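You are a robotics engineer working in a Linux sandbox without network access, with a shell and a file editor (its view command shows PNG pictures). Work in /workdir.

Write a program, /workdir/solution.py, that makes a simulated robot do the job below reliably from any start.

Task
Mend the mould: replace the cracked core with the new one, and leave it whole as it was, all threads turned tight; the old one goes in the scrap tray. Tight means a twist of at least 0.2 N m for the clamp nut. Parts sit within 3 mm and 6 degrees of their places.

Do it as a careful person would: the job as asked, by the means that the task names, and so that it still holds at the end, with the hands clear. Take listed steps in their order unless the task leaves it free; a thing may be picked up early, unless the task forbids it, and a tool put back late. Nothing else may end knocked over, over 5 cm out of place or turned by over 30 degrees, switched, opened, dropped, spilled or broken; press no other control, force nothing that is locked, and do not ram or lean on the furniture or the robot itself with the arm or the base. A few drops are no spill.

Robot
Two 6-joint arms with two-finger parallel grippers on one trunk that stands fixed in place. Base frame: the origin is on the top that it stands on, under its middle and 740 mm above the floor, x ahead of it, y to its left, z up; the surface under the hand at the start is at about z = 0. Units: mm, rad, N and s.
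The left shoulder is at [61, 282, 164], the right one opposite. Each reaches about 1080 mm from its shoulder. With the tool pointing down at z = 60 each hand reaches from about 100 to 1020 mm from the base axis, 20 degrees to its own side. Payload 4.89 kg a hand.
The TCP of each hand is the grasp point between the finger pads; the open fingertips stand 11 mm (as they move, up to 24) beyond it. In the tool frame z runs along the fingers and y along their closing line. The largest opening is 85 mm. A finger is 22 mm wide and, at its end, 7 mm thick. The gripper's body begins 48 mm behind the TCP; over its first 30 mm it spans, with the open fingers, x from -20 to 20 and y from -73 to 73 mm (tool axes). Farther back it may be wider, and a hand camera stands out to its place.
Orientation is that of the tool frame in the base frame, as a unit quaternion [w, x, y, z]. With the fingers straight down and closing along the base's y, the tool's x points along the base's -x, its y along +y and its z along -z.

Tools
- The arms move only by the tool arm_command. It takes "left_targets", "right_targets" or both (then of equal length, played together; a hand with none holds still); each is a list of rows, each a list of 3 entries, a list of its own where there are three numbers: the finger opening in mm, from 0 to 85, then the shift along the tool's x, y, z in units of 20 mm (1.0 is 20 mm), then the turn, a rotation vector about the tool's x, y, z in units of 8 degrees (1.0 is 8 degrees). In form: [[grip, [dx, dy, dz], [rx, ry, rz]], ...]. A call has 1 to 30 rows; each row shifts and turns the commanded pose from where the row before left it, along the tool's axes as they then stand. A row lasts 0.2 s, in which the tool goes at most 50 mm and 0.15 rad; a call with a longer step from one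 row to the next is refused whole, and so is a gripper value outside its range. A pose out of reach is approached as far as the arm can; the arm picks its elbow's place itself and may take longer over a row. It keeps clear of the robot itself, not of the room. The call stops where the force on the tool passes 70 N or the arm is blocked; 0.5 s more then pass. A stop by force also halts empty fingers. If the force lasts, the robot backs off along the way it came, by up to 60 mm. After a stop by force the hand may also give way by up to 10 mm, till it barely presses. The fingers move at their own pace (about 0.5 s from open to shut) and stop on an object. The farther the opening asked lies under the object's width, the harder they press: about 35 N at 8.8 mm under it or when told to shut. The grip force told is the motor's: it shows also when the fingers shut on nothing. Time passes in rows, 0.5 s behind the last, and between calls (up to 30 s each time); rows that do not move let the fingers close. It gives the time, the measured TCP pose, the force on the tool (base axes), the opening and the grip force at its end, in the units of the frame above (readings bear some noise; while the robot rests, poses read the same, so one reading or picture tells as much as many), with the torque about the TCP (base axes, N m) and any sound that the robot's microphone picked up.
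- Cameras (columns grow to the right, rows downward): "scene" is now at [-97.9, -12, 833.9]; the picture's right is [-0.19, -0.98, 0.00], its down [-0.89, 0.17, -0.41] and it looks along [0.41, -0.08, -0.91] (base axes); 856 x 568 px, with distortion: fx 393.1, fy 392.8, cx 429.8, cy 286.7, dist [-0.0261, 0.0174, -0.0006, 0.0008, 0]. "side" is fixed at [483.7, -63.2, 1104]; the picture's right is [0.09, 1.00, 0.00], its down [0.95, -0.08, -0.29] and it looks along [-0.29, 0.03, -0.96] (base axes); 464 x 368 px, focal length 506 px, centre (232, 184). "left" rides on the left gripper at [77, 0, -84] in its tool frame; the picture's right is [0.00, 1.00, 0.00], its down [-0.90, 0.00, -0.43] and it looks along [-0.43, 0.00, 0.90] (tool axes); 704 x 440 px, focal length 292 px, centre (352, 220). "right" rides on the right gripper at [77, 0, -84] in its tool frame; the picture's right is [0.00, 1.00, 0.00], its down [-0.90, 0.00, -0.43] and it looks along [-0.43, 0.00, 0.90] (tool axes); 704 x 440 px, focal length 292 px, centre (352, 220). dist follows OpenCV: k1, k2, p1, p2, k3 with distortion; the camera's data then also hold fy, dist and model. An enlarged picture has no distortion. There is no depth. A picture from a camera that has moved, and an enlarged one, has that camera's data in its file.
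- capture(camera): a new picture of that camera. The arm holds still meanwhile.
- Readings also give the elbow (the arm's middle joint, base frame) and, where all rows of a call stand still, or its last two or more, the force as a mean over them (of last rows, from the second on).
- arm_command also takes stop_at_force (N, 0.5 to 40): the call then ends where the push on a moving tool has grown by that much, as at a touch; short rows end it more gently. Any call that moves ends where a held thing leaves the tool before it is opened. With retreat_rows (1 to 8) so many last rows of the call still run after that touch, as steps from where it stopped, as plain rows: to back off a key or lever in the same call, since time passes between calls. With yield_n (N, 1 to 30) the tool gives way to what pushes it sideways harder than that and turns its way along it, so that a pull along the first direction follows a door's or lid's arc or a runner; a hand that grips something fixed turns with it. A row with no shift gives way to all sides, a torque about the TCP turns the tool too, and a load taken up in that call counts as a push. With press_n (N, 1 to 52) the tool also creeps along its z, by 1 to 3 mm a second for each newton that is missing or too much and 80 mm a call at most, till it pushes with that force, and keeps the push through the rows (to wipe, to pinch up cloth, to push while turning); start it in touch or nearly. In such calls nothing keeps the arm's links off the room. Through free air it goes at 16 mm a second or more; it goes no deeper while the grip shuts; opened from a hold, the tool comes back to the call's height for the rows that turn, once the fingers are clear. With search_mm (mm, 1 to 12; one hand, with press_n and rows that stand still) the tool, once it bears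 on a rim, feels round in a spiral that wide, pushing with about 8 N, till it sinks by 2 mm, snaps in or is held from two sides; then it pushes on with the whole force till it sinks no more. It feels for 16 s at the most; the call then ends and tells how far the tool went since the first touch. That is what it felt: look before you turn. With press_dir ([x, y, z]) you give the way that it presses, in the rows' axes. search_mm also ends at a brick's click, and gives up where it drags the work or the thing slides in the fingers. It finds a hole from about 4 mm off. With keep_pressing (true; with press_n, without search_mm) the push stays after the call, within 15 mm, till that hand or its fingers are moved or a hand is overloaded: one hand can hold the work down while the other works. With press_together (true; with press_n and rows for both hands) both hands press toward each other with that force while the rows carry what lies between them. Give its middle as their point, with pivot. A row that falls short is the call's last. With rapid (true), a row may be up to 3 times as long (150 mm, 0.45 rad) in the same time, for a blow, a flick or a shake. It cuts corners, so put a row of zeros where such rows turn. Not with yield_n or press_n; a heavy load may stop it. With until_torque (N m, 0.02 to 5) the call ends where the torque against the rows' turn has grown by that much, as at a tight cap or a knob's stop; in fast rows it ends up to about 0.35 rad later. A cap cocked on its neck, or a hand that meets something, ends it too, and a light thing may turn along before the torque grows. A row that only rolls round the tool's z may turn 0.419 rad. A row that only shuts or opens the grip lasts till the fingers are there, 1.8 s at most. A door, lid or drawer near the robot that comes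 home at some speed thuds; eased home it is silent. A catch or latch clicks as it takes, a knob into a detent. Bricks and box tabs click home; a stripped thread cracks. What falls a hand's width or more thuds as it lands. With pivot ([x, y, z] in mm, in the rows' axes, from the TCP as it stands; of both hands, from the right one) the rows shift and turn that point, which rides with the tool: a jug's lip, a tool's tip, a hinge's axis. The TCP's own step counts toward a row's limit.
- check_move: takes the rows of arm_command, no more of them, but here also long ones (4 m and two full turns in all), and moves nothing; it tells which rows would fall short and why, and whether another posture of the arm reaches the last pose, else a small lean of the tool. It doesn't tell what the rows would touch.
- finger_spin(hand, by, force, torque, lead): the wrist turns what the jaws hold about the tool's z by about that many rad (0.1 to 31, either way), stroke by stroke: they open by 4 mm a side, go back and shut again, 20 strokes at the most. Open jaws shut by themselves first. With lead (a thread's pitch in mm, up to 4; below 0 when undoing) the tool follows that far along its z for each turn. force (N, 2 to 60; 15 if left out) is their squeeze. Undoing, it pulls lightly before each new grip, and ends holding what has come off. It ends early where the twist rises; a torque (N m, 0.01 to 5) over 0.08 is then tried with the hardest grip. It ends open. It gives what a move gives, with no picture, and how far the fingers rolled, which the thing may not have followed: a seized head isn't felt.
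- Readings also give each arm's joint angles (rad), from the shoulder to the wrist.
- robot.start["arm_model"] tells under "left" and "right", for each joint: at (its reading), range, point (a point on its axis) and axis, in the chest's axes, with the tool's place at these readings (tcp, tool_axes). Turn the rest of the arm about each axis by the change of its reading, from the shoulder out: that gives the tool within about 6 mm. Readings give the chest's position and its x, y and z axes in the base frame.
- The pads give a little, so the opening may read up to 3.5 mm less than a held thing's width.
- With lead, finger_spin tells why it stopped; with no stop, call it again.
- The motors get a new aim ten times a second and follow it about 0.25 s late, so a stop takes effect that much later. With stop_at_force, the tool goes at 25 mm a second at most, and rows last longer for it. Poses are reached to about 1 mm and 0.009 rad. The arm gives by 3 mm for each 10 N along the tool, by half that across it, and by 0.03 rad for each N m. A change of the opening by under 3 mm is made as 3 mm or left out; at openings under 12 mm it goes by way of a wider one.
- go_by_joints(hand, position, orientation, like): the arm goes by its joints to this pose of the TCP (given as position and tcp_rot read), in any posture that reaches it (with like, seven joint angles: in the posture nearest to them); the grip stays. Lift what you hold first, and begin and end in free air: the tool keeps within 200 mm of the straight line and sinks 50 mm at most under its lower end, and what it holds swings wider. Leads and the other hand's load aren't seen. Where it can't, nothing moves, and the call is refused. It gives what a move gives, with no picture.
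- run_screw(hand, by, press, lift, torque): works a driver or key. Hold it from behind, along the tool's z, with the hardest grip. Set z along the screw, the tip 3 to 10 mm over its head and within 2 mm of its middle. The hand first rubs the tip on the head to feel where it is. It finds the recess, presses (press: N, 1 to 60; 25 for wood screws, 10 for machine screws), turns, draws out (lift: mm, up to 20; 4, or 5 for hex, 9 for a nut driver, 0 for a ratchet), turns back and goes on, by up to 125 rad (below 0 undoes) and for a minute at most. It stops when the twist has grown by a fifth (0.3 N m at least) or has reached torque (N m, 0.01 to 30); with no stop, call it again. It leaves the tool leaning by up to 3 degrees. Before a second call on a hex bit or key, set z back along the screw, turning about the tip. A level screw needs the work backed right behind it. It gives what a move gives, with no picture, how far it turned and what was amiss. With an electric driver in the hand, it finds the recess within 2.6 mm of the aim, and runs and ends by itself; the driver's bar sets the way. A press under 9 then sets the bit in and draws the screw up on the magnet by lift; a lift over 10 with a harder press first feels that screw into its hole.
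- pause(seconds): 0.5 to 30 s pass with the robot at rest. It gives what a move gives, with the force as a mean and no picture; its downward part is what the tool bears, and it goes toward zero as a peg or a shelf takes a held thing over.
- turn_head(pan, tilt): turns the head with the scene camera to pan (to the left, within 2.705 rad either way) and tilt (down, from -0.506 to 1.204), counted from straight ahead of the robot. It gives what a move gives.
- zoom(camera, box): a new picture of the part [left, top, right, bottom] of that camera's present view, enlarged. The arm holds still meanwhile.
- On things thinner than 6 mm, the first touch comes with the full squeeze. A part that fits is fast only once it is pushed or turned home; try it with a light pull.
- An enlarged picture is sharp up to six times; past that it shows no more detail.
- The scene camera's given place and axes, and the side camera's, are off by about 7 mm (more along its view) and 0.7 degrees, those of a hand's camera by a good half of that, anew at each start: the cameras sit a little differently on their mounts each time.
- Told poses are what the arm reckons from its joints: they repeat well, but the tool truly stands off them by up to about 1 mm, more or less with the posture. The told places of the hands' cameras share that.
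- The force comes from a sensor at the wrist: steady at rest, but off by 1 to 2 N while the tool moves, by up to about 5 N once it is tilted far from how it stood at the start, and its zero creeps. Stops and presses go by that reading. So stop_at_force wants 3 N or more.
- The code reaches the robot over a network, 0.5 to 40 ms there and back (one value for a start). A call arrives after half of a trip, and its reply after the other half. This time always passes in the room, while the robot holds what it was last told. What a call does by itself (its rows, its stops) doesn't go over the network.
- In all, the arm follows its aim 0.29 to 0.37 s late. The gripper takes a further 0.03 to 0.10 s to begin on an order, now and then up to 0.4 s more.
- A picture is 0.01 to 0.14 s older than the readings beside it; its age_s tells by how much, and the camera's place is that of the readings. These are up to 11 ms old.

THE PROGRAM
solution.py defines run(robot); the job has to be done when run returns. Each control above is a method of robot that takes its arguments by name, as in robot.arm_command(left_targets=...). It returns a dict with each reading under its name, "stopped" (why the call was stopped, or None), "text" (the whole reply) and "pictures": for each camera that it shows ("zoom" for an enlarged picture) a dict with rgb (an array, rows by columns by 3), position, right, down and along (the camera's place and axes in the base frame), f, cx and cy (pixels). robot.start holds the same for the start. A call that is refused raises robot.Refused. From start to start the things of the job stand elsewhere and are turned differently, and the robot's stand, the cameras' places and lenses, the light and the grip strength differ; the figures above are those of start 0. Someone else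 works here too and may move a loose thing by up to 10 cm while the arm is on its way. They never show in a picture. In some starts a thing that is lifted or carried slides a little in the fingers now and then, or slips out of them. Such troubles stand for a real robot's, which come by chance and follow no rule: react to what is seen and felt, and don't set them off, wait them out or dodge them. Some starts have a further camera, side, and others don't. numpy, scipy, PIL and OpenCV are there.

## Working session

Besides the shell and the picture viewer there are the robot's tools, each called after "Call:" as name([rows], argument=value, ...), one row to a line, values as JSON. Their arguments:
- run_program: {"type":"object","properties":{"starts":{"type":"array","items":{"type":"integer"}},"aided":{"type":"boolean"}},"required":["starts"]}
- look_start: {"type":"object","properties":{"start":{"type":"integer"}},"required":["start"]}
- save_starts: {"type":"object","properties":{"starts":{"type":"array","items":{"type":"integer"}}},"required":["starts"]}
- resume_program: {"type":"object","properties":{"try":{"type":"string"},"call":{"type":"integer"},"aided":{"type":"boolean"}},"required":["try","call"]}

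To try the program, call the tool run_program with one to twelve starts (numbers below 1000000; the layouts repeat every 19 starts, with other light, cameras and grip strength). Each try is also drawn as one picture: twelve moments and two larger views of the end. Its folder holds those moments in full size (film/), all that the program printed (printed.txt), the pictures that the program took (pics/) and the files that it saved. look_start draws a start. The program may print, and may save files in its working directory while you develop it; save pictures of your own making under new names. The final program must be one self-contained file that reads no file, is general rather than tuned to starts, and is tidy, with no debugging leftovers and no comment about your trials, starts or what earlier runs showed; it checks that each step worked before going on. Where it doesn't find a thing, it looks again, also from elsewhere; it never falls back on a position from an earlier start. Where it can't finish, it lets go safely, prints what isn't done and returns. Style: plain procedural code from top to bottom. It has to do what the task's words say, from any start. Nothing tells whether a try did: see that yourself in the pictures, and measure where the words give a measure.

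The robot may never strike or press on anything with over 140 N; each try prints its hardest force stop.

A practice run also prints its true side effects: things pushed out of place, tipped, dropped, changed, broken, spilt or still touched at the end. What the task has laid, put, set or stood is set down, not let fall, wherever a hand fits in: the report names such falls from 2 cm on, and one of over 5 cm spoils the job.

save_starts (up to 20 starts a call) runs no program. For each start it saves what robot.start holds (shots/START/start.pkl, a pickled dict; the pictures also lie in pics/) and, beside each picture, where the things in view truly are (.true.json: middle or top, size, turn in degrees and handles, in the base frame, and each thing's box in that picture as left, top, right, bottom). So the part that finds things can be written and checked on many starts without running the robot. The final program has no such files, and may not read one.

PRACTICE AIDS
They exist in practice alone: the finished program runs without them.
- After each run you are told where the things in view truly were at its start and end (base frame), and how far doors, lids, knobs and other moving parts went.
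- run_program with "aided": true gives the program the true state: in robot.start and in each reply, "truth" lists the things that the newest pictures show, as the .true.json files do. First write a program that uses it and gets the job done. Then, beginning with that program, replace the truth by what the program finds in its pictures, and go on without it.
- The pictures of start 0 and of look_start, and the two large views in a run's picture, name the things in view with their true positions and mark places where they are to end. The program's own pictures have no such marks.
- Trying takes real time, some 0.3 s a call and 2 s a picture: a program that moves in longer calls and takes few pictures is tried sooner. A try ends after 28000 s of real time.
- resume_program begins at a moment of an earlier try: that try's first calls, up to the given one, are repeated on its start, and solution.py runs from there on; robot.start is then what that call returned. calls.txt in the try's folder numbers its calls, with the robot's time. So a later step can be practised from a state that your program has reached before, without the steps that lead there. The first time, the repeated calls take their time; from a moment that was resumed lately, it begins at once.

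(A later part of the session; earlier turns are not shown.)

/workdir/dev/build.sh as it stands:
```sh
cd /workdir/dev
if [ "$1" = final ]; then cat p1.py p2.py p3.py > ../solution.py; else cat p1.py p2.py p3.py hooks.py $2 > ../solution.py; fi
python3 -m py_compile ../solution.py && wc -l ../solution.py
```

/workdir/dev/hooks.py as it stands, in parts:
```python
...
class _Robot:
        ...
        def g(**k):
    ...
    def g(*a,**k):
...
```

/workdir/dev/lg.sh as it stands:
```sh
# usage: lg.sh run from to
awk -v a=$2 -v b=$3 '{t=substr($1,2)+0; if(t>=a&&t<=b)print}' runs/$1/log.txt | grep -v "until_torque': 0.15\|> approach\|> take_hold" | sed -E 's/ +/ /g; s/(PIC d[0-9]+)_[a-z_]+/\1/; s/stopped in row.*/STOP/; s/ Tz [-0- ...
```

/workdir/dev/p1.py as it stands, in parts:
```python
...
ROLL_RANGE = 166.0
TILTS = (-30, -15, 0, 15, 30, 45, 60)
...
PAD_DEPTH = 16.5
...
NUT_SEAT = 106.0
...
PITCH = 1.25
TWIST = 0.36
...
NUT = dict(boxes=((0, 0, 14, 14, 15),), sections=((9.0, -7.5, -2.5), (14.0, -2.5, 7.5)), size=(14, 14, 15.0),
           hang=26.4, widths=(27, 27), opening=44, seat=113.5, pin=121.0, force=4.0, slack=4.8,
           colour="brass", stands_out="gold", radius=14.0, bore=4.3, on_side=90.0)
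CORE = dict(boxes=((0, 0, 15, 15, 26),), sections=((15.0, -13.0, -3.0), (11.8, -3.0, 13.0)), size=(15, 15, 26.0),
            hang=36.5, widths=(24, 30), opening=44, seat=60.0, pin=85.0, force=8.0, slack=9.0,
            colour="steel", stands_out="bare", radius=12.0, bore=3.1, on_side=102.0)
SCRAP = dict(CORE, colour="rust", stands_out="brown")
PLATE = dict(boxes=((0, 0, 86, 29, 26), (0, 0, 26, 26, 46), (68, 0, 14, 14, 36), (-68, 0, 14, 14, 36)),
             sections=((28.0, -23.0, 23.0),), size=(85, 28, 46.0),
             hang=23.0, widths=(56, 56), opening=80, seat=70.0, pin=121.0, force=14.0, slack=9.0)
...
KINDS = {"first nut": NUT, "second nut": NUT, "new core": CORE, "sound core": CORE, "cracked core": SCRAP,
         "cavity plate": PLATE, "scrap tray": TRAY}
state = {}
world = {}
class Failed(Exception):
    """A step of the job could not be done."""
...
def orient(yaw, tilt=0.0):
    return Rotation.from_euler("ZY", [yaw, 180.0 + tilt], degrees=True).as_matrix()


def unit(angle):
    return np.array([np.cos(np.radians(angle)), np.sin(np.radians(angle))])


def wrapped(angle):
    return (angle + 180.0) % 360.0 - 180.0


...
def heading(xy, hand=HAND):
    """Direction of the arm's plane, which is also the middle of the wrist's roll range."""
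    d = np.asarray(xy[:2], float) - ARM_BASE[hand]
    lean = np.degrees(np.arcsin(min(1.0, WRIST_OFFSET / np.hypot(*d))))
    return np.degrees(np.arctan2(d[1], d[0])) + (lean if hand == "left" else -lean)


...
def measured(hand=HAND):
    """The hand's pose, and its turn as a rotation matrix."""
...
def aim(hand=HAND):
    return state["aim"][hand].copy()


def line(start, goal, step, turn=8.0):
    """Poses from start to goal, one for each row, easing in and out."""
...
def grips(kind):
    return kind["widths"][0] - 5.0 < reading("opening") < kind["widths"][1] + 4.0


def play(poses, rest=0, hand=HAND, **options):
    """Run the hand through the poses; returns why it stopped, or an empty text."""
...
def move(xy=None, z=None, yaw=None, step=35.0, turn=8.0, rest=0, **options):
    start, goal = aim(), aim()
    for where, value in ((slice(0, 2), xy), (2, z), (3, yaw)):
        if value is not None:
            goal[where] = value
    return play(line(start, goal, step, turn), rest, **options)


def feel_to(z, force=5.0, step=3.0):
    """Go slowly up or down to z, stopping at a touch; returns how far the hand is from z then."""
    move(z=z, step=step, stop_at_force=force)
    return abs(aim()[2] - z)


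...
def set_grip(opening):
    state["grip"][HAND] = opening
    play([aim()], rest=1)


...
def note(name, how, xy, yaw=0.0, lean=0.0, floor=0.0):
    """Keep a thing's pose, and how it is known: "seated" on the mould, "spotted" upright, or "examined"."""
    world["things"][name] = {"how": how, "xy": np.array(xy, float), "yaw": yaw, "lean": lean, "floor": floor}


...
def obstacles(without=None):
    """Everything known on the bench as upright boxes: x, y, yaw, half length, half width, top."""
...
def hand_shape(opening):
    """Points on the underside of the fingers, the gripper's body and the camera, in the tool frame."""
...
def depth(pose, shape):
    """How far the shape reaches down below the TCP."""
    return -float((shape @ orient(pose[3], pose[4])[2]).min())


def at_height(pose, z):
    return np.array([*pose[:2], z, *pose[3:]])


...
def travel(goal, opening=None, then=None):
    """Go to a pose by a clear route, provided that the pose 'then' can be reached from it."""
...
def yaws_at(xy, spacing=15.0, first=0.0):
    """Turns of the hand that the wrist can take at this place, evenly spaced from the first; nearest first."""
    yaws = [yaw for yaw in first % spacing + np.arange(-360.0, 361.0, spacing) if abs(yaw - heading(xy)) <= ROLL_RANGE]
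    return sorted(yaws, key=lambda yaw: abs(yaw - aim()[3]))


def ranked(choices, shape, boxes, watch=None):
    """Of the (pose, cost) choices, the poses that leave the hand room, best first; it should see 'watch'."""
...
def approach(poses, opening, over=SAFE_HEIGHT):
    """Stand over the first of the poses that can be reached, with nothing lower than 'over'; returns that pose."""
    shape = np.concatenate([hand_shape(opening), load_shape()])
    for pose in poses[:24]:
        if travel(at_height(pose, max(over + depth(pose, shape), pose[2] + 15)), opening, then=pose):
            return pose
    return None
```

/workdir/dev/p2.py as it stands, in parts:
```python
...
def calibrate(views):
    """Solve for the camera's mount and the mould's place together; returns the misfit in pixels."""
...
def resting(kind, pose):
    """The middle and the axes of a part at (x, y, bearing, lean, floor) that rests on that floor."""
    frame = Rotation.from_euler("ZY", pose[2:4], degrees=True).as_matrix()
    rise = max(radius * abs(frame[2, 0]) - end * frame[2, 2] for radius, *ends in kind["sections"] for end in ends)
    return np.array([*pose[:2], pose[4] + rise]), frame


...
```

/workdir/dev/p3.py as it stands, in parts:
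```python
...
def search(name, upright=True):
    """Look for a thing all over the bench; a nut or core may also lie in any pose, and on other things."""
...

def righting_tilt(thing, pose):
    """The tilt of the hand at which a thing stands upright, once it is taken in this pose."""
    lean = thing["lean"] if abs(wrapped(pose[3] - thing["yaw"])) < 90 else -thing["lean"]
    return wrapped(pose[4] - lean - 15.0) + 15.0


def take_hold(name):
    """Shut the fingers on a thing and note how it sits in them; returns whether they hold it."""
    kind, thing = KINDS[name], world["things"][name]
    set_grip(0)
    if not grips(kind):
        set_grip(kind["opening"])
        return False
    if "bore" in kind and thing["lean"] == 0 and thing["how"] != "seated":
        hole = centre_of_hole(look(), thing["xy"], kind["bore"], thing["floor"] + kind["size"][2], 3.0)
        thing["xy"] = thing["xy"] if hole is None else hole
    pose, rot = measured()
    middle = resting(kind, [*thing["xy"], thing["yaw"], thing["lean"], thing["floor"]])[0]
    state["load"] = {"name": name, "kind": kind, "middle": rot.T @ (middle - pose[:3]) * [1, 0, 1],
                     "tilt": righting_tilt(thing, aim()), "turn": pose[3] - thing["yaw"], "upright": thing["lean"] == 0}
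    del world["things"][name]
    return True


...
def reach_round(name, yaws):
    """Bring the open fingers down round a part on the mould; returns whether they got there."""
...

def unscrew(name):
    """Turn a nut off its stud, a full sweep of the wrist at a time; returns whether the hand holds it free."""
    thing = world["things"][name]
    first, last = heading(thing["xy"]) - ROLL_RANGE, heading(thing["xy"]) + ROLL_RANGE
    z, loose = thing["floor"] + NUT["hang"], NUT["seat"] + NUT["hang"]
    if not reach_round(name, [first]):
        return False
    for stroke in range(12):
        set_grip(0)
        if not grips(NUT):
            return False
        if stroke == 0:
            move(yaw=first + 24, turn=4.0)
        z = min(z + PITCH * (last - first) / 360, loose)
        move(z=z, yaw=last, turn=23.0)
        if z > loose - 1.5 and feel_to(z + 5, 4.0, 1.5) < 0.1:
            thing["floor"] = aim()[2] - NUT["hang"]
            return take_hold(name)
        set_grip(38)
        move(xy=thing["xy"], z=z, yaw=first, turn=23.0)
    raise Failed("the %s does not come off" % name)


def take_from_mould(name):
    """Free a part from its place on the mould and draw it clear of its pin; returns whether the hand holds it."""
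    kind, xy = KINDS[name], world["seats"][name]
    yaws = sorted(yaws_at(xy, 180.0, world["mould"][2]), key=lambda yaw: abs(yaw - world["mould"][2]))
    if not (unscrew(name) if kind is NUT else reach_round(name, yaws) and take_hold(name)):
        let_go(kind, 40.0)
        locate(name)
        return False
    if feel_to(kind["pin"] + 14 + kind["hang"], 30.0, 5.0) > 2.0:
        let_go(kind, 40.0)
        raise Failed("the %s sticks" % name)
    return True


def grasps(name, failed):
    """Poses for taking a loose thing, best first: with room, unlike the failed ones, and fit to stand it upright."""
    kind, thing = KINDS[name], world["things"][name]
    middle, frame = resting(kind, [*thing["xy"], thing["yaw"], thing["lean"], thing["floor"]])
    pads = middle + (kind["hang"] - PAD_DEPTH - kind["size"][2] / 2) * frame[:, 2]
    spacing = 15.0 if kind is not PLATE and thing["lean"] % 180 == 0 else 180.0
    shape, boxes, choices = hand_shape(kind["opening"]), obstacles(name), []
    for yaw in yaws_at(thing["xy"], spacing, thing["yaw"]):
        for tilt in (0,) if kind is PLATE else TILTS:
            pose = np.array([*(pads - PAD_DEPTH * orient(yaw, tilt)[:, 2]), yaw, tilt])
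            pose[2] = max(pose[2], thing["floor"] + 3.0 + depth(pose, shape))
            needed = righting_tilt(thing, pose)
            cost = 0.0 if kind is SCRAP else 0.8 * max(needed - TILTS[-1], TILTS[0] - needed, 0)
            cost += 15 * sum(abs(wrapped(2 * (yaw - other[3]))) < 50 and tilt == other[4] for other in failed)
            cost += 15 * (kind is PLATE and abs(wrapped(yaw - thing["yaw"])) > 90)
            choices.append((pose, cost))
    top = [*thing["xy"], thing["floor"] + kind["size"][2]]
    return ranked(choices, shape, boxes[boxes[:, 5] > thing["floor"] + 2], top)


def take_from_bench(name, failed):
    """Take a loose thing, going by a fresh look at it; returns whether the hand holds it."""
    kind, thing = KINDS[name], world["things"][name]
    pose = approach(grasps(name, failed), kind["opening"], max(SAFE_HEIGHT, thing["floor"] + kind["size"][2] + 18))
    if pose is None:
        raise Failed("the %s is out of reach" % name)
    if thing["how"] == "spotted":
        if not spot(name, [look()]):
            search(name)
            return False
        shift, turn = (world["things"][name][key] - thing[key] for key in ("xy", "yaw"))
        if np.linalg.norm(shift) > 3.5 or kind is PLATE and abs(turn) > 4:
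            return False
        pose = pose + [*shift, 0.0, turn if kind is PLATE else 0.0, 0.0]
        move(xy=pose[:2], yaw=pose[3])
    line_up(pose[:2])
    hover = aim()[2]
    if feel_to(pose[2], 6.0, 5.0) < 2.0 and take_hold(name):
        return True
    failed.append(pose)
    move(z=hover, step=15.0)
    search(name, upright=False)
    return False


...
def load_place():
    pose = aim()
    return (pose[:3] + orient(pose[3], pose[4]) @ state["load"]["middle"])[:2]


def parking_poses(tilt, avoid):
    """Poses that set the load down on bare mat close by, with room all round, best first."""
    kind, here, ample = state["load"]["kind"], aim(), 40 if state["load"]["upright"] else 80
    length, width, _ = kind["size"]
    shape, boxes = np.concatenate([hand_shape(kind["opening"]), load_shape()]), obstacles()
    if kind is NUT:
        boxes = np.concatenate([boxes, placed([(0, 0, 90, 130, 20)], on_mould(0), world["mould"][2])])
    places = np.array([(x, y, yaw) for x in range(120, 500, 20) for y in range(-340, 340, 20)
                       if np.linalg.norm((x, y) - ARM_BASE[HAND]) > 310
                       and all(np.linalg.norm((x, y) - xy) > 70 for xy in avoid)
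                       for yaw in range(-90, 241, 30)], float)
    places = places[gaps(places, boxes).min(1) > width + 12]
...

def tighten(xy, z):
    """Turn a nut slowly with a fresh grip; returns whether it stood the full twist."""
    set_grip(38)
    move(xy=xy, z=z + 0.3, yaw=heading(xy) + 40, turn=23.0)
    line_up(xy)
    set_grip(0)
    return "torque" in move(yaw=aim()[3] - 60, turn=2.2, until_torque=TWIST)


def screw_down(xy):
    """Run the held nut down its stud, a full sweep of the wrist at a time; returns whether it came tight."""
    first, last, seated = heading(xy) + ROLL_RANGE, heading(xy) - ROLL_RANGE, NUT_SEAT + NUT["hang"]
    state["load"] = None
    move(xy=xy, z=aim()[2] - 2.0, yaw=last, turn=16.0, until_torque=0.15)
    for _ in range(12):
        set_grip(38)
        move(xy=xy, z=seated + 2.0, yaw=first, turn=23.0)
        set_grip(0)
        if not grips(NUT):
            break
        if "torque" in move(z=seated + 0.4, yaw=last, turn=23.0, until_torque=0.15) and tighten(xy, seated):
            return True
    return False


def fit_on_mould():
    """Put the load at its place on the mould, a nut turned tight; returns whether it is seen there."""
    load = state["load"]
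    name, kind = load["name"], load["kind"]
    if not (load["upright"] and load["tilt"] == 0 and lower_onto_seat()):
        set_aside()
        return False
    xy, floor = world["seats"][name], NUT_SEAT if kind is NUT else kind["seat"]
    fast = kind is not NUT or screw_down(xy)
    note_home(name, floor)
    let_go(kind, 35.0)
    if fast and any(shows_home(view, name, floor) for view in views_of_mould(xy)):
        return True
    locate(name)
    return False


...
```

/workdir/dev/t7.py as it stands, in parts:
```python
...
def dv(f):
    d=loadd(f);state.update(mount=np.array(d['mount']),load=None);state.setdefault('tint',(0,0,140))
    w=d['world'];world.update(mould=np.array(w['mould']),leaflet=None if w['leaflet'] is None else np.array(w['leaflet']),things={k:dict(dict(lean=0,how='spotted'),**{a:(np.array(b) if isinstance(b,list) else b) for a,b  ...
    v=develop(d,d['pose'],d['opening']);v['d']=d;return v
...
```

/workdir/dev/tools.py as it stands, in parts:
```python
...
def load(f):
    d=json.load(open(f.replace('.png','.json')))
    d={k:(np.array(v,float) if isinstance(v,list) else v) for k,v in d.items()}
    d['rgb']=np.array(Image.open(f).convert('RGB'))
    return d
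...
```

```bash
cd /workdir; sh dev/lg.sh 021_start13 560 700 150 | grep -v "PIC\|hints\|NONE\|chk" | tail -32; echo; sh dev/lg.sh 021_start16 300 400 | grep -v "PIC\|hints" | tail -9;  echo; sh dev/lg.sh 021_start18 335 400 | grep -v "PIC\|hints" | tail -12; echo; sh dev/lg.sh 021_start7 490 600 | grep -v "PIC\|hints" | tail -8
```

```text
[618.9 c387] > tighten [276.4 82.9] 132.4
[629.5 c394] cmd {'until_torque': 0.36} m [275.7 82.5 132.4 83.8 0.1] F [-0.6, 0, -0.5] o 27.1 STOP
[629.5 c394] < tighten True
[629.5 c394] < screw_down True
[637.5 c400] shows_home ('first nut', 106, True) 0.0s
[637.5 c400] < fit_on_mould True
[637.5 c400] > bring second nut
[637.5 c400] > pick_up second nut
[637.5 c400] > take_from_bench second nut
[643.2 c402] < approach [ 481.2 -340.2 26.4 -7. 0. ]
[647.3 c404] cmd {'stop_at_force': 6.0} m [ 481.7 -340.2 26.7 -6.5 0.2] F [0.6, 0.1, -0.1] o 43.6 
[648.5 c406] < take_hold (True, (array([ 0.8, 0. , 19.1]), np.float64(0.0)), 27.1, 36.1)
[648.5 c406] < take_from_bench True
[648.5 c406] > fit_on_mould
[648.5 c406] > lower_onto_seat
[648.5 c407] plan_route [[481, -340, 162, -7, 0], [186, 218, 162, -7, 0], [186, 218, 162, 226, 0], [276, 218, 162, 226, 0], [276, 218, 162, 226, 0]] 0
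[664.1 c411] cmd {'stop_at_force': 4.0} m [275.3 218.1 146.4 226.8 -0. ] F [-0.8, -0.5, -1.4] o 27.1 STOP
[671.0 c412] cmd {'press_n': 8, 'search_mm': 3} m [274.9 217.4 140.1 227.4 1.2] F [0.2, 0.4, 0.2] o 26.8 STOP
[671.0 c412] t: 671.0 left_position: [76.7, 239.5, 659.5] left_tcp_rot: [0.001, 0.538, 0.843, 0] left_wrist_force: [0.5, -1.1, 0.1] left_mean force: [
[671.0 c412] < lower_onto_seat True
[671.0 c412] > screw_down [276.6 218.9]
[674.1 c415] ! screw_down Refused row 1 steps farther than a row can; nothing moved
[674.1 c415] ! fit_on_mould Refused row 1 steps farther than a row can; nothing moved
[674.1 c415] ! bring Refused row 1 steps farther than a row can; nothing moved
[674.1 c415] > withdraw

[306.9 c145] plan_route ('NONE', array([288., 1., 95., 90., 0.])) 0.0s
[323.1 c155] fit_pose (1.86, array([291. , 13.2, 159. , 102. , 0. ])) 1.5s
[323.1 c155] < examine True
[323.1 c155] > pick_up cracked core
[323.1 c155] > take_from_bench cracked core
[323.1 c155] ! take_from_bench Failed the cracked core is out of reach
[323.1 c155] ! pick_up Failed the cracked core is out of reach
[323.1 c155] ! bring Failed the cracked core is out of reach
[323.1 c155] > withdraw

[343.5 c173] plan_route ('NONE', array([356., 121., 95., 90., 0.])) 0.0s
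[347.2 c176] plan_route ('NONE', array([369. , 128.5, 95. , 150. , 0. ])) 0.0s
[347.2 c176] plan_route ('NONE', array([371., 136., 95., 180., 0.])) 0.0s
[352.1 c179] plan_route ('NONE', array([369. , 143.5, 95. , 210. , 0. ])) 0.0s
[360.1 c183] fit_pose (1.88, array([353. , 134.5, 339. , 102. , 0. ])) 1.6s
[360.1 c183] < examine True
[360.1 c183] > pick_up cracked core
[360.1 c183] > take_from_bench cracked core
[360.1 c183] ! take_from_bench Failed the cracked core is out of reach
[360.1 c183] ! pick_up Failed the cracked core is out of reach
[360.1 c183] ! bring Failed the cracked core is out of reach
[360.1 c183] > withdraw

[512.2 c251] fit_pose (2.16, array([156.5, 17.2, 69. , 90. , 0. ])) 2.0s
[512.2 c251] < examine True
[512.2 c251] > pick_up first nut
[512.2 c251] > take_from_bench first nut
[512.2 c251] ! take_from_bench Failed the first nut is out of reach
[512.2 c251] ! pick_up Failed the first nut is out of reach
[512.2 c251] ! bring Failed the first nut is out of reach
[512.2 c251] > withdraw
```

```bash
cd /workdir; grep -n "INJECT" -A14 runs/021_start13/log.txt | grep -v "hints\|> " | cut -c1-200 | head -12; grep -c . runs/021_start13/log.txt; grep "fit_pose\|< examine\|PIC.*survey" runs/021_start13/log.txt | cut -c1-120 | head -30; tail -8 runs/021_start13/calls.txt | cut -c1-260; python3 - <<'EOF'
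import cv2,glob,numpy as np
fs=[sorted(glob.glob(f'/workdir/runs/021_start{s}/d*.png'))[-k] for s,k in((16,1),(18,2),(7,1),(7,2))]
ims=[cv2.imread(f) for f in fs]
cv2.imwrite('/tmp/m.png',cv2.resize(np.vstack([np.hstack(ims[:2]),np.hstack(ims[2:])]),None,fx=0.8,fy=0.8))
EOF
```

```text
47:[235.8 c104]       INJECT second nut [276.7 278.9 161.4 226.4   0. ]
48-[237.1 c105]     ! approach Dropped 
49-[237.1 c105]   ! set_aside Dropped 
52-[242.1 c111]       PIC d009_lookouts new cor[285, -40, 13] cavity [275, 150, 83] clamp n[303, 252, 24]T180 clamp n[179, -21, 8]
55-[245.6 c114]         PIC d010_views_of new cor[285, -40, 13] cavity [275, 150, 83] clamp n[303, 252, 24]T180 clamp n[179, -21, 8]
56-[245.6 c114]         plan_route ('NONE', array([311.5, 239. , 111. , 120. ,   0. ])) 0.0s
57-[245.6 c114]         plan_route ('NONE', array([289., 252., 111.,   0.,   0.])) 0.0s
58-[245.6 c114]         plan_route ('NONE', array([291. , 259.5, 111. , -30. ,   0. ])) 0.0s
59-[255.6 c118]         PIC d011_views_of new cor[285, -40, 13] cavity [275, 150, 83] clamp n[303, 252, 24]T180 clamp n[179, -21, 8]
60-[260.1 c121]         PIC d012_views_of new cor[285, -40, 13] cavity [275, 150, 83] clamp n[303, 252, 24]T180 clamp n[179, -21, 8]
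369
[4.2 c3] PIC d001_survey_view new cor[285, -40, 13] cavity [275, 150, 83] clamp n[275, 218, 114] clamp n[275, 82, 114] s
[16.1 c8] PIC d002_survey_view new cor[285, -40, 13] cavity [275, 150, 83] clamp n[275, 218, 114] clamp n[275, 82, 114]
[18.8 c11] PIC d003_survey_view new cor[285, -40, 13] cavity [275, 150, 83] clamp n[275, 218, 114] clamp n[275, 82, 114]
[260.1 c121]         fit_pose (1.96, array([305. , 252.8,   3. , 180. ,  16. ])) 1.4s
[260.1 c121]       < examine True
[345.2 c247]         fit_pose (2.0, array([ 482.8, -336.5,  120. ,   90. ,    0. ])) 1.9s
[345.2 c247]       < examine True
[390.8 c272]         fit_pose (2.27, array([ 481.2, -340.2,    8. ,    0. ,    0. ])) 1.7s
[390.8 c272]       < examine True
409 660.5 s arm_command
410 661.6 s arm_command
411 664.1 s arm_command
412 671.0 s arm_command
413 672.9 s arm_command
414 674.1 s arm_command
415 675.4 s arm_command
416 677.0 s arm_command
```

View /tmp/m.png

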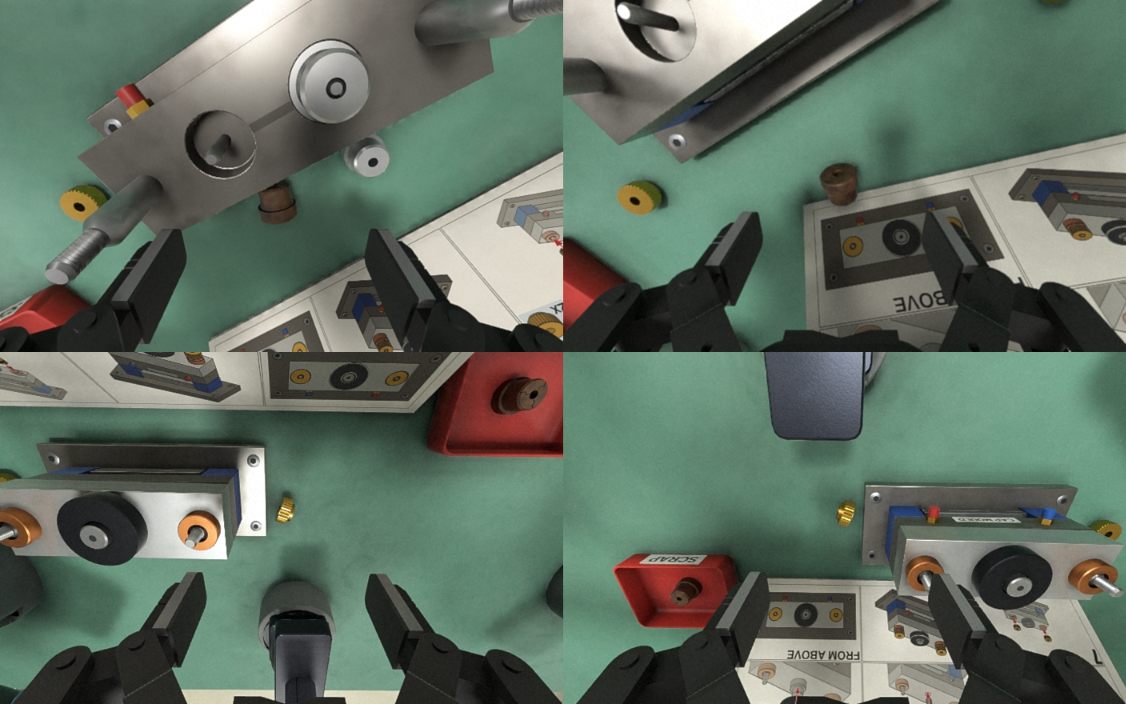

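```bash
cd /workdir; grep "c41[3-5]\]" runs/021_start13/log.txt | cut -c1-250 | head -4; grep -o "^\[[0-9.]* .*PIC d[0-9]*_[a-z_]*\|scrap t\[[^]]*\]" runs/021_start2/log.txt | paste - - | tr -s ' ' | awk '{k=$(NF-2)$(NF-1); if(k!=p && $0~/scrap/)print; p=k}' | head -5; grep -h "INJECT" runs/021_start2/log.txt; grep -h "search_mm" runs/02[01]_*/log.txt | cut -c1-150; grep -h -o "stopped in row.*" runs/021_*/log.txt | cut -c17-80 | sed 's/^[^:]*: //' | sort | uniq -c
```

```text
[672.9 c413]       cmd {'until_torque': 0.15} m [275.  218.1 140.  199.8  -0.1] F [0.8, -1.1, 0.2] Tz -0.03 o 26.8 stopped in row 5 (right hand): the torque grew by the amount asked; the com
[674.1 c415]     ! screw_down Refused row 1 steps farther than a row can; nothing moved
[674.1 c415]   ! fit_on_mould Refused row 1 steps farther than a row can; nothing moved
[674.1 c415] ! bring Refused row 1 steps farther than a row can; nothing moved
[3.6 c3] PIC d001_survey_view	scrap t[198, -191, 16]
scrap t[198, -191, 16]	[26.2 c16] PIC d005_find_everything
scrap t[198, -191, 16]	[29.1 c19] PIC d006_find_everything
scrap t[198, -191, 16]	[31.9 c22] PIC d007_find_everything
scrap t[198, -191, 16]	[132.8 c66] PIC d008_views_of_mould
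[126.2 c60]       INJECT first nut [209.8   1.5 161.4 220.7   0. ]
[346.4 c177]       INJECT cracked core [157.8 -25.3 135.5  85.3   0. ]
[405.9 c220]       INJECT new core [233.7  74.7 135.6  90.    0. ]
[642.6 c318]       cmd {'press_n': 12.0, 'search_mm': 3} m [275.6  23.4  97.2  90.3  -0.6] F [-0.2, 1.3, 1.7] Tz 0.03 o 24.4 stopped in row 3 (right h
[817.9 c403]       cmd {'press_n': 8.0, 'search_mm': 3} m [275.  117.9 139.8 222.5   0.4] F [-1.0, 1.8, 0.9] Tz 0.05 o 26.9 stopped in row 3 (right ha
[571.1 c276]       cmd {'press_n': 8.0, 'search_mm': 3} m [324.4 167.8 139.6 220.4   0.7] F [-0.1, 1.0, 0.5] Tz -0.02 o 27.6 stopped in row 3 (right h
[539.6 c266]       cmd {'press_n': 8.0, 'search_mm': 3} m [275.8 168.1 140.3 224.7   0.3] F [-0.2, 0.7, 0.6] Tz 0.01 o 26.9 stopped in row 3 (right ha
[671.0 c412]       cmd {'press_n': 8.0, 'search_mm': 3} m [274.9 217.4 140.1 227.4   1.2] F [0.2, 0.4, 0.2] Tz 0.02 o 26.8 stopped in row 3 (right han
      1 it sank and bears again, or is held from two side
     53 the force on the tool changed by as much as
     20 the force on the tool changed by as much as 
      3 the held thing left the tool; the commanded 
     12 the torque grew by the amount asked; the co
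      7 the torque grew by the amount asked; the com
```

```bash
cd /workdir; python3 - <<'EOF'
import json,glob,numpy as np
last=None
for f in sorted(glob.glob('runs/021_start2/d*.json')):
    d=json.load(open(f));t=[u['centre'] for u in d['truth'] if u['name']=='scrap tray' and 'centre' in u]
    if t and t[0]!=last:print(f[-25:],t[0],[(u['name'],u['centre']) for u in d['truth'] if u['name'] in('cracked core','clamp nut')]);last=t[0]
# calibration error and contact offsets
import re
for r in sorted(glob.glob('runs/02[01]_*')):
    L=open(r+'/log.txt').read()
    cal=re.search(r'< calibrate.*array\(\[([^\]]*)\]\)\)',L).group(1)
    d=json.load(open(sorted(glob.glob(r+'/d*.json'))[2]))
    mids=re.findall(r'take_hold \(True, \(array\(\[ *([-0-9.]+)',L)
    print(r[5:],cal,[u['centre'][:2] for u in d['truth'] if u['name']=='cavity plate'],mids)
EOF
grep -B4 "search_mm" runs/020_start{0,6,8}/log.txt | grep "cmd\|take_hold" | cut -c1-140
```

```text
rt2/d001_survey_view.json [198.0, -191.0, 16.0] [('clamp nut', [225.0, 168.0, 114.0]), ('clamp nut', [225.0, 32.0, 114.0])]
/d008_views_of_mould.json [195.0, -207.0, 16.0] [('clamp nut', [225.0, 168.0, 114.0]), ('clamp nut', [158.0, -88.0, 8.0])]
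020_start0 275.9,  50.4,  89.8 [[275.0, 50.0]] ['-0.2', '0.', '1.2', '0.8', '0.', '1.', '-6.6', '0.6', '6.8', '-6.7', '-0.', '-0.3', '-0.5', '-0.1']
020_start17 174. ,  50. ,  89.8 [[175.0, 50.0]] ['-0.5', '-0.6', '0.2', '-0.5', '-0.', '-0.9', '0.1', '-0.1']
020_start6 325.1, 100.4,  89.6 [[325.0, 100.0]] ['0.3', '0.2', '-0.5', '0.1', '-0.2', '0.3', '0.3', '0.2', '0.4', '0.3']
020_start8 275.1,  99.6,  90.3 [[275.0, 100.0]] ['-0.3', '0.', '0.5', '0.6', '1.8', '0.6', '-0.1', '-0.6', '0.5']
021_start11 324.5,  50.3,  90.1 [[325.0, 50.0]] ['-0.3', '-0.4', '0.7', '-0.2', '-0.2', '-0.3', '0.1', '0.4']
021_start13 276.5, 150.9,  89.9 [[275.0, 150.0]] ['0.1', '0.4', '2.9', '-1.9', '-0.', '-0.6', '0.2', '0.3', '-0.1', '0.8']
021_start16 224.7,  49.9,  89.6 [[225.0, 50.0]] ['-0.2', '0.6', '-0.9', '0.3']
021_start18 225.4, 149.1,  89.8 [[225.0, 150.0]] ['0.', '0.3', '0.5', '-0.2', '-0.1']
021_start2 224.7, 100.3,  90.  [[225.0, 100.0]] ['-0.1', '-0.5', '0.5', '-0.', '-0.3', '-0.1', '0.4', '-5.8', '-0.5', '0.7', '-0.4', '-0.3']
021_start5 174.7, 199.7,  89.8 [[175.0, 200.0]] ['-0.9', '0.1', '0.3', '-0.4', '-0.3', '0.2', '1.1', '0.3', '-0.5', '0.4', '-0.1', '-0.7', '0.6', '0.2']
021_start7 174.8, 150.6,  89.4 [[175.0, 150.0]] ['0.6', '0.2', '-0.1', '0.4', '0.6', '0.2', '-0.2', '0.1']
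021_start9 274.6,  49.9,  89.7 [[275.0, 50.0]] ['0.1', '0.1', '0.2', '-0.', '-0.3', '0.', '0.4', '-0.1', '-0.1', '0.2', '-0.1']
runs/020_start0/log.txt-[636.8 c317]       cmd {'stop_at_force': 8.0} m [275.8  24.2 105.5  90.3   0.1] F [0.2, 0.4, -1.1] Tz 0.01 o 24.4 st
runs/020_start0/log.txt:[642.6 c318]       cmd {'press_n': 12.0, 'search_mm': 3} m [275.6  23.4  97.2  90.3  -0.6] F [-0.2, 1.3, 1.7] Tz 0.0
runs/020_start0/log.txt-[811.7 c402]       cmd {'stop_at_force': 4.0} m [276.  118.3 146.9 221.8  -0. ] F [-0.4, 1.0, -0.3] Tz 0.01 o 26.9 s
runs/020_start0/log.txt:[817.9 c403]       cmd {'press_n': 8.0, 'search_mm': 3} m [275.  117.9 139.8 222.5   0.4] F [-1.0, 1.8, 0.9] Tz 0.05
runs/020_start6/log.txt-[565.4 c275]       cmd {'stop_at_force': 4.0} m [325.2 168.3 146.  220.5  -0.1] F [-0.9, -0.4, 0.4] Tz 0.02 o 27.6 s
runs/020_start6/log.txt:[571.1 c276]       cmd {'press_n': 8.0, 'search_mm': 3} m [324.4 167.8 139.6 220.4   0.7] F [-0.1, 1.0, 0.5] Tz -0.0
runs/020_start8/log.txt-[537.0 c265]       cmd {'stop_at_force': 4.0} m [274.6 168.  147.1 224.7   0.4] F [1.1, 0.5, 0.3] Tz 0.0 o 26.9 stop
runs/020_start8/log.txt:[539.6 c266]       cmd {'press_n': 8.0, 'search_mm': 3} m [275.8 168.1 140.3 224.7   0.3] F [-0.2, 0.7, 0.6] Tz 0.01
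```

```bash
cd /workdir/dev
python3 - <<'EOF'
s=open('p3.py').read()
def sub(a,b,new):
    global s
    s=s[:s.index(a)]+new+s[s.index(b):]
sub('def righting_tilt(','def take_hold(','''def righting_tilt(thing, pose):
    """The tilt of the hand at which a thing stands upright, once it is taken in this pose; None if there is none."""
    skew = abs(wrapped(pose[3] - thing["yaw"]))
    if thing["lean"] % 180 and 20 < skew < 160:
        return None
    return wrapped(pose[4] - (thing["lean"] if skew < 90 else -thing["lean"]) - 15.0) + 15.0


''')
s=s.replace('''    pose, rot = measured()
    middle = resting(kind, [*thing["xy"], thing["yaw"], thing["lean"], thing["floor"]])[0]
''','''    (pose, rot), tilt = measured(), righting_tilt(thing, aim())
    middle = resting(kind, [*thing["xy"], thing["yaw"], thing["lean"], thing["floor"]])[0]
''')
s=s.replace('''                     "tilt": righting_tilt(thing, aim()), "turn": pose[3] - thing["yaw"], "upright": thing["lean"] == 0}''','''                     "tilt": aim()[4] if tilt is None else tilt, "turn": pose[3] - thing["yaw"],
                     "upright": thing["lean"] == 0}''')
sub('def unscrew(','def take_from_mould(','''def grip_afresh(xy, z, yaw):
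    """Open the fingers round a nut, turn the wrist back to yaw and shut them; returns whether they find the nut."""
    set_grip(38)
    start = np.array([*xy, z, aim()[3], 0.0])
    play([start, *line(start, np.array([*xy, z, yaw, 0.0]), 35.0, 23.0)])
    set_grip(0)
    return grips(NUT)


def unscrew(name):
    """Turn a nut off its stud, a full sweep of the wrist at a time; returns whether the hand holds it free."""
    thing = world["things"][name]
    first, last = heading(thing["xy"]) - ROLL_RANGE, heading(thing["xy"]) + ROLL_RANGE
    z, loose = thing["floor"] + NUT["hang"], NUT["seat"] + NUT["hang"]
    if not reach_round(name, [first]):
        return False
    for stroke in range(12):
        if not grip_afresh(thing["xy"], z, first):
            return False
        if stroke == 0:
            move(yaw=first + 24, turn=4.0)
        z = min(z + PITCH * (last - first) / 360, loose)
        move(z=z, yaw=last, turn=23.0)
        if z > loose - 1.5 and feel_to(z + 5, 4.0, 1.5) < 0.1:
            thing["floor"] = aim()[2] - NUT["hang"]
            return take_hold(name)
    raise Failed("the %s does not come off" % name)


''')
sub('def grasps(','def take_from_bench(','''def grasp_cost(kind, thing, pose, failed):
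    """What speaks against a grasp: it is askew, it has failed before, or it cannot stand the thing upright."""
    needed, skew = righting_tilt(thing, pose), wrapped(pose[3] - thing["yaw"])
    cost = 15 * sum(abs(wrapped(2 * (pose[3] - other[3]))) < 50 and pose[4] == other[4] for other in failed)
    if thing["lean"] % 180:
        cost += 10 * abs(np.sin(np.radians(2 * skew)))
    if kind is PLATE:
        cost += 15 * (abs(skew) > 90)
    elif kind is not SCRAP:
        cost += 90 if needed is None else 0.8 * max(needed - TILTS[-1], TILTS[0] - needed, 0)
    return cost


def grasps(name, failed):
    """Poses for taking a loose thing, best first."""
    kind, thing = KINDS[name], world["things"][name]
    middle, frame = resting(kind, [*thing["xy"], thing["yaw"], thing["lean"], thing["floor"]])
    pads = middle + (kind["hang"] - PAD_DEPTH - kind["size"][2] / 2) * frame[:, 2]
    spacing, tilts, shifts = (180.0, [0], [0]) if kind is PLATE else (15.0, TILTS, (0, -7, 7))
    shape, boxes, choices = hand_shape(kind["opening"]), obstacles(name), []
    for yaw, tilt, shift in product(yaws_at(thing["xy"], spacing, thing["yaw"]), tilts, shifts):
        pose = np.array([*(pads + [*(shift * unit(yaw)), 0] - PAD_DEPTH * orient(yaw, tilt)[:, 2]), yaw, tilt])
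        pose[2] = max(pose[2], thing["floor"] + 3.0 + depth(pose, shape))
        choices.append((pose, grasp_cost(kind, thing, pose, failed) + abs(shift) * 1.5))
    top = [*thing["xy"], thing["floor"] + kind["size"][2]]
    return ranked(choices, shape, boxes[boxes[:, 5] > thing["floor"] + 2], top)


''')
sub('def tighten(','def fit_on_mould(','''def screw_down(xy):
    """Run a nut down its stud, a full sweep of the wrist at a time; returns whether it stands the full twist."""
    first, last, seated = heading(xy) + ROLL_RANGE, heading(xy) - ROLL_RANGE, NUT_SEAT + NUT["hang"]
    state["load"] = None
    for _ in range(13):
        if not grip_afresh(xy, seated + 2.4, first):
            break
        if ("torque" in move(z=seated + 0.4, yaw=last, turn=23.0, until_torque=0.15)
                and grip_afresh(xy, seated + 0.3, heading(xy) + 40)
                and "torque" in move(yaw=aim()[3] - 60, turn=2.2, until_torque=TWIST)):
            return True
    return False


''')
s=s.replace("fast = kind is not NUT or screw_down(xy)","fast = kind is not NUT or screw_down(load_place())")
s=s.replace('''    kind, here, ample = state["load"]["kind"], aim(), 40 if state["load"]["upright"] else 80
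''','''    kind, here = state["load"]["kind"], aim()
    ample = 25 if kind is PLATE else 40 if state["load"]["upright"] else 60
''')
open('p3.py','w').write(s)
s=open('p1.py').read()
s=s.replace("import re\n","import re\nfrom itertools import product\n")
s=s.replace("widths=(27, 27)","widths=(16, 27)").replace("widths=(24, 30)","widths=(24, 35)")
s=s.replace('''    for pose in poses[:24]:
        if travel(at_height(pose, max(over + depth(pose, shape), pose[2] + 15)), opening, then=pose):
            return pose
''','''    missed = []
    for pose in poses:
        if len(missed) < 30 and not any(np.abs(pose - other).max() < 14.5 for other in missed):
            if travel(at_height(pose, max(over + depth(pose, shape), pose[2] + 15)), opening, then=pose):
                return pose
            missed.append(pose)
''')
open('p1.py','w').write(s)
s=open('hooks.py').read().replace(' tighten ',' ');open('hooks.py','w').write(s)
EOF
cat > t9.py <<'EOF'
from t7 import *
for r,name,p in (('021_start16','cracked core',[291,13.2,159,102,0]),('021_start18','cracked core',[353,134.5,339,102,0]),('021_start7','first nut',[156.5,17.2,69,90,0])):
    v=dv(sorted(glob.glob(f'/workdir/runs/{r}/d*.png'))[-1]);state['aim']={'right':v['d']['pose']}
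    note(name,'examined',p[:2],*p[2:]);t=time.time();G=grasps(name,[]);print(r,len(G),[g.round().tolist() for g in G[:4]],time.time()-t)
EOF
python3 t9.py
```

```text
021_start16 4 [[292.0, 17.0, 29.0, 189.0, 0.0], [296.0, 14.0, 29.0, -6.0, 15.0], [296.0, 14.0, 29.0, 174.0, -15.0], [300.0, 14.0, 28.0, -6.0, 30.0]] 0.32490968704223633
021_start18 2 [[353.0, 135.0, 29.0, -21.0, 0.0], [345.0, 138.0, 28.0, 159.0, 30.0]] 0.2851881980895996
021_start7 37 [[157.0, 19.0, 30.0, 84.0, 0.0], [157.0, 15.0, 30.0, -96.0, 15.0], [157.0, 12.0, 30.0, 84.0, 0.0], [155.0, 13.0, 30.0, 69.0, 0.0]] 0.33360981941223145
```

```bash
cd /workdir/dev; (cat x2.py; echo "P_DROP=dict(nut=0.3,core=0.5,plate=0.25);MAXN=3;PER=1") > /tmp/x.py; sh build.sh dev /tmp/x.py
```

```text
1450 ../solution.py
```

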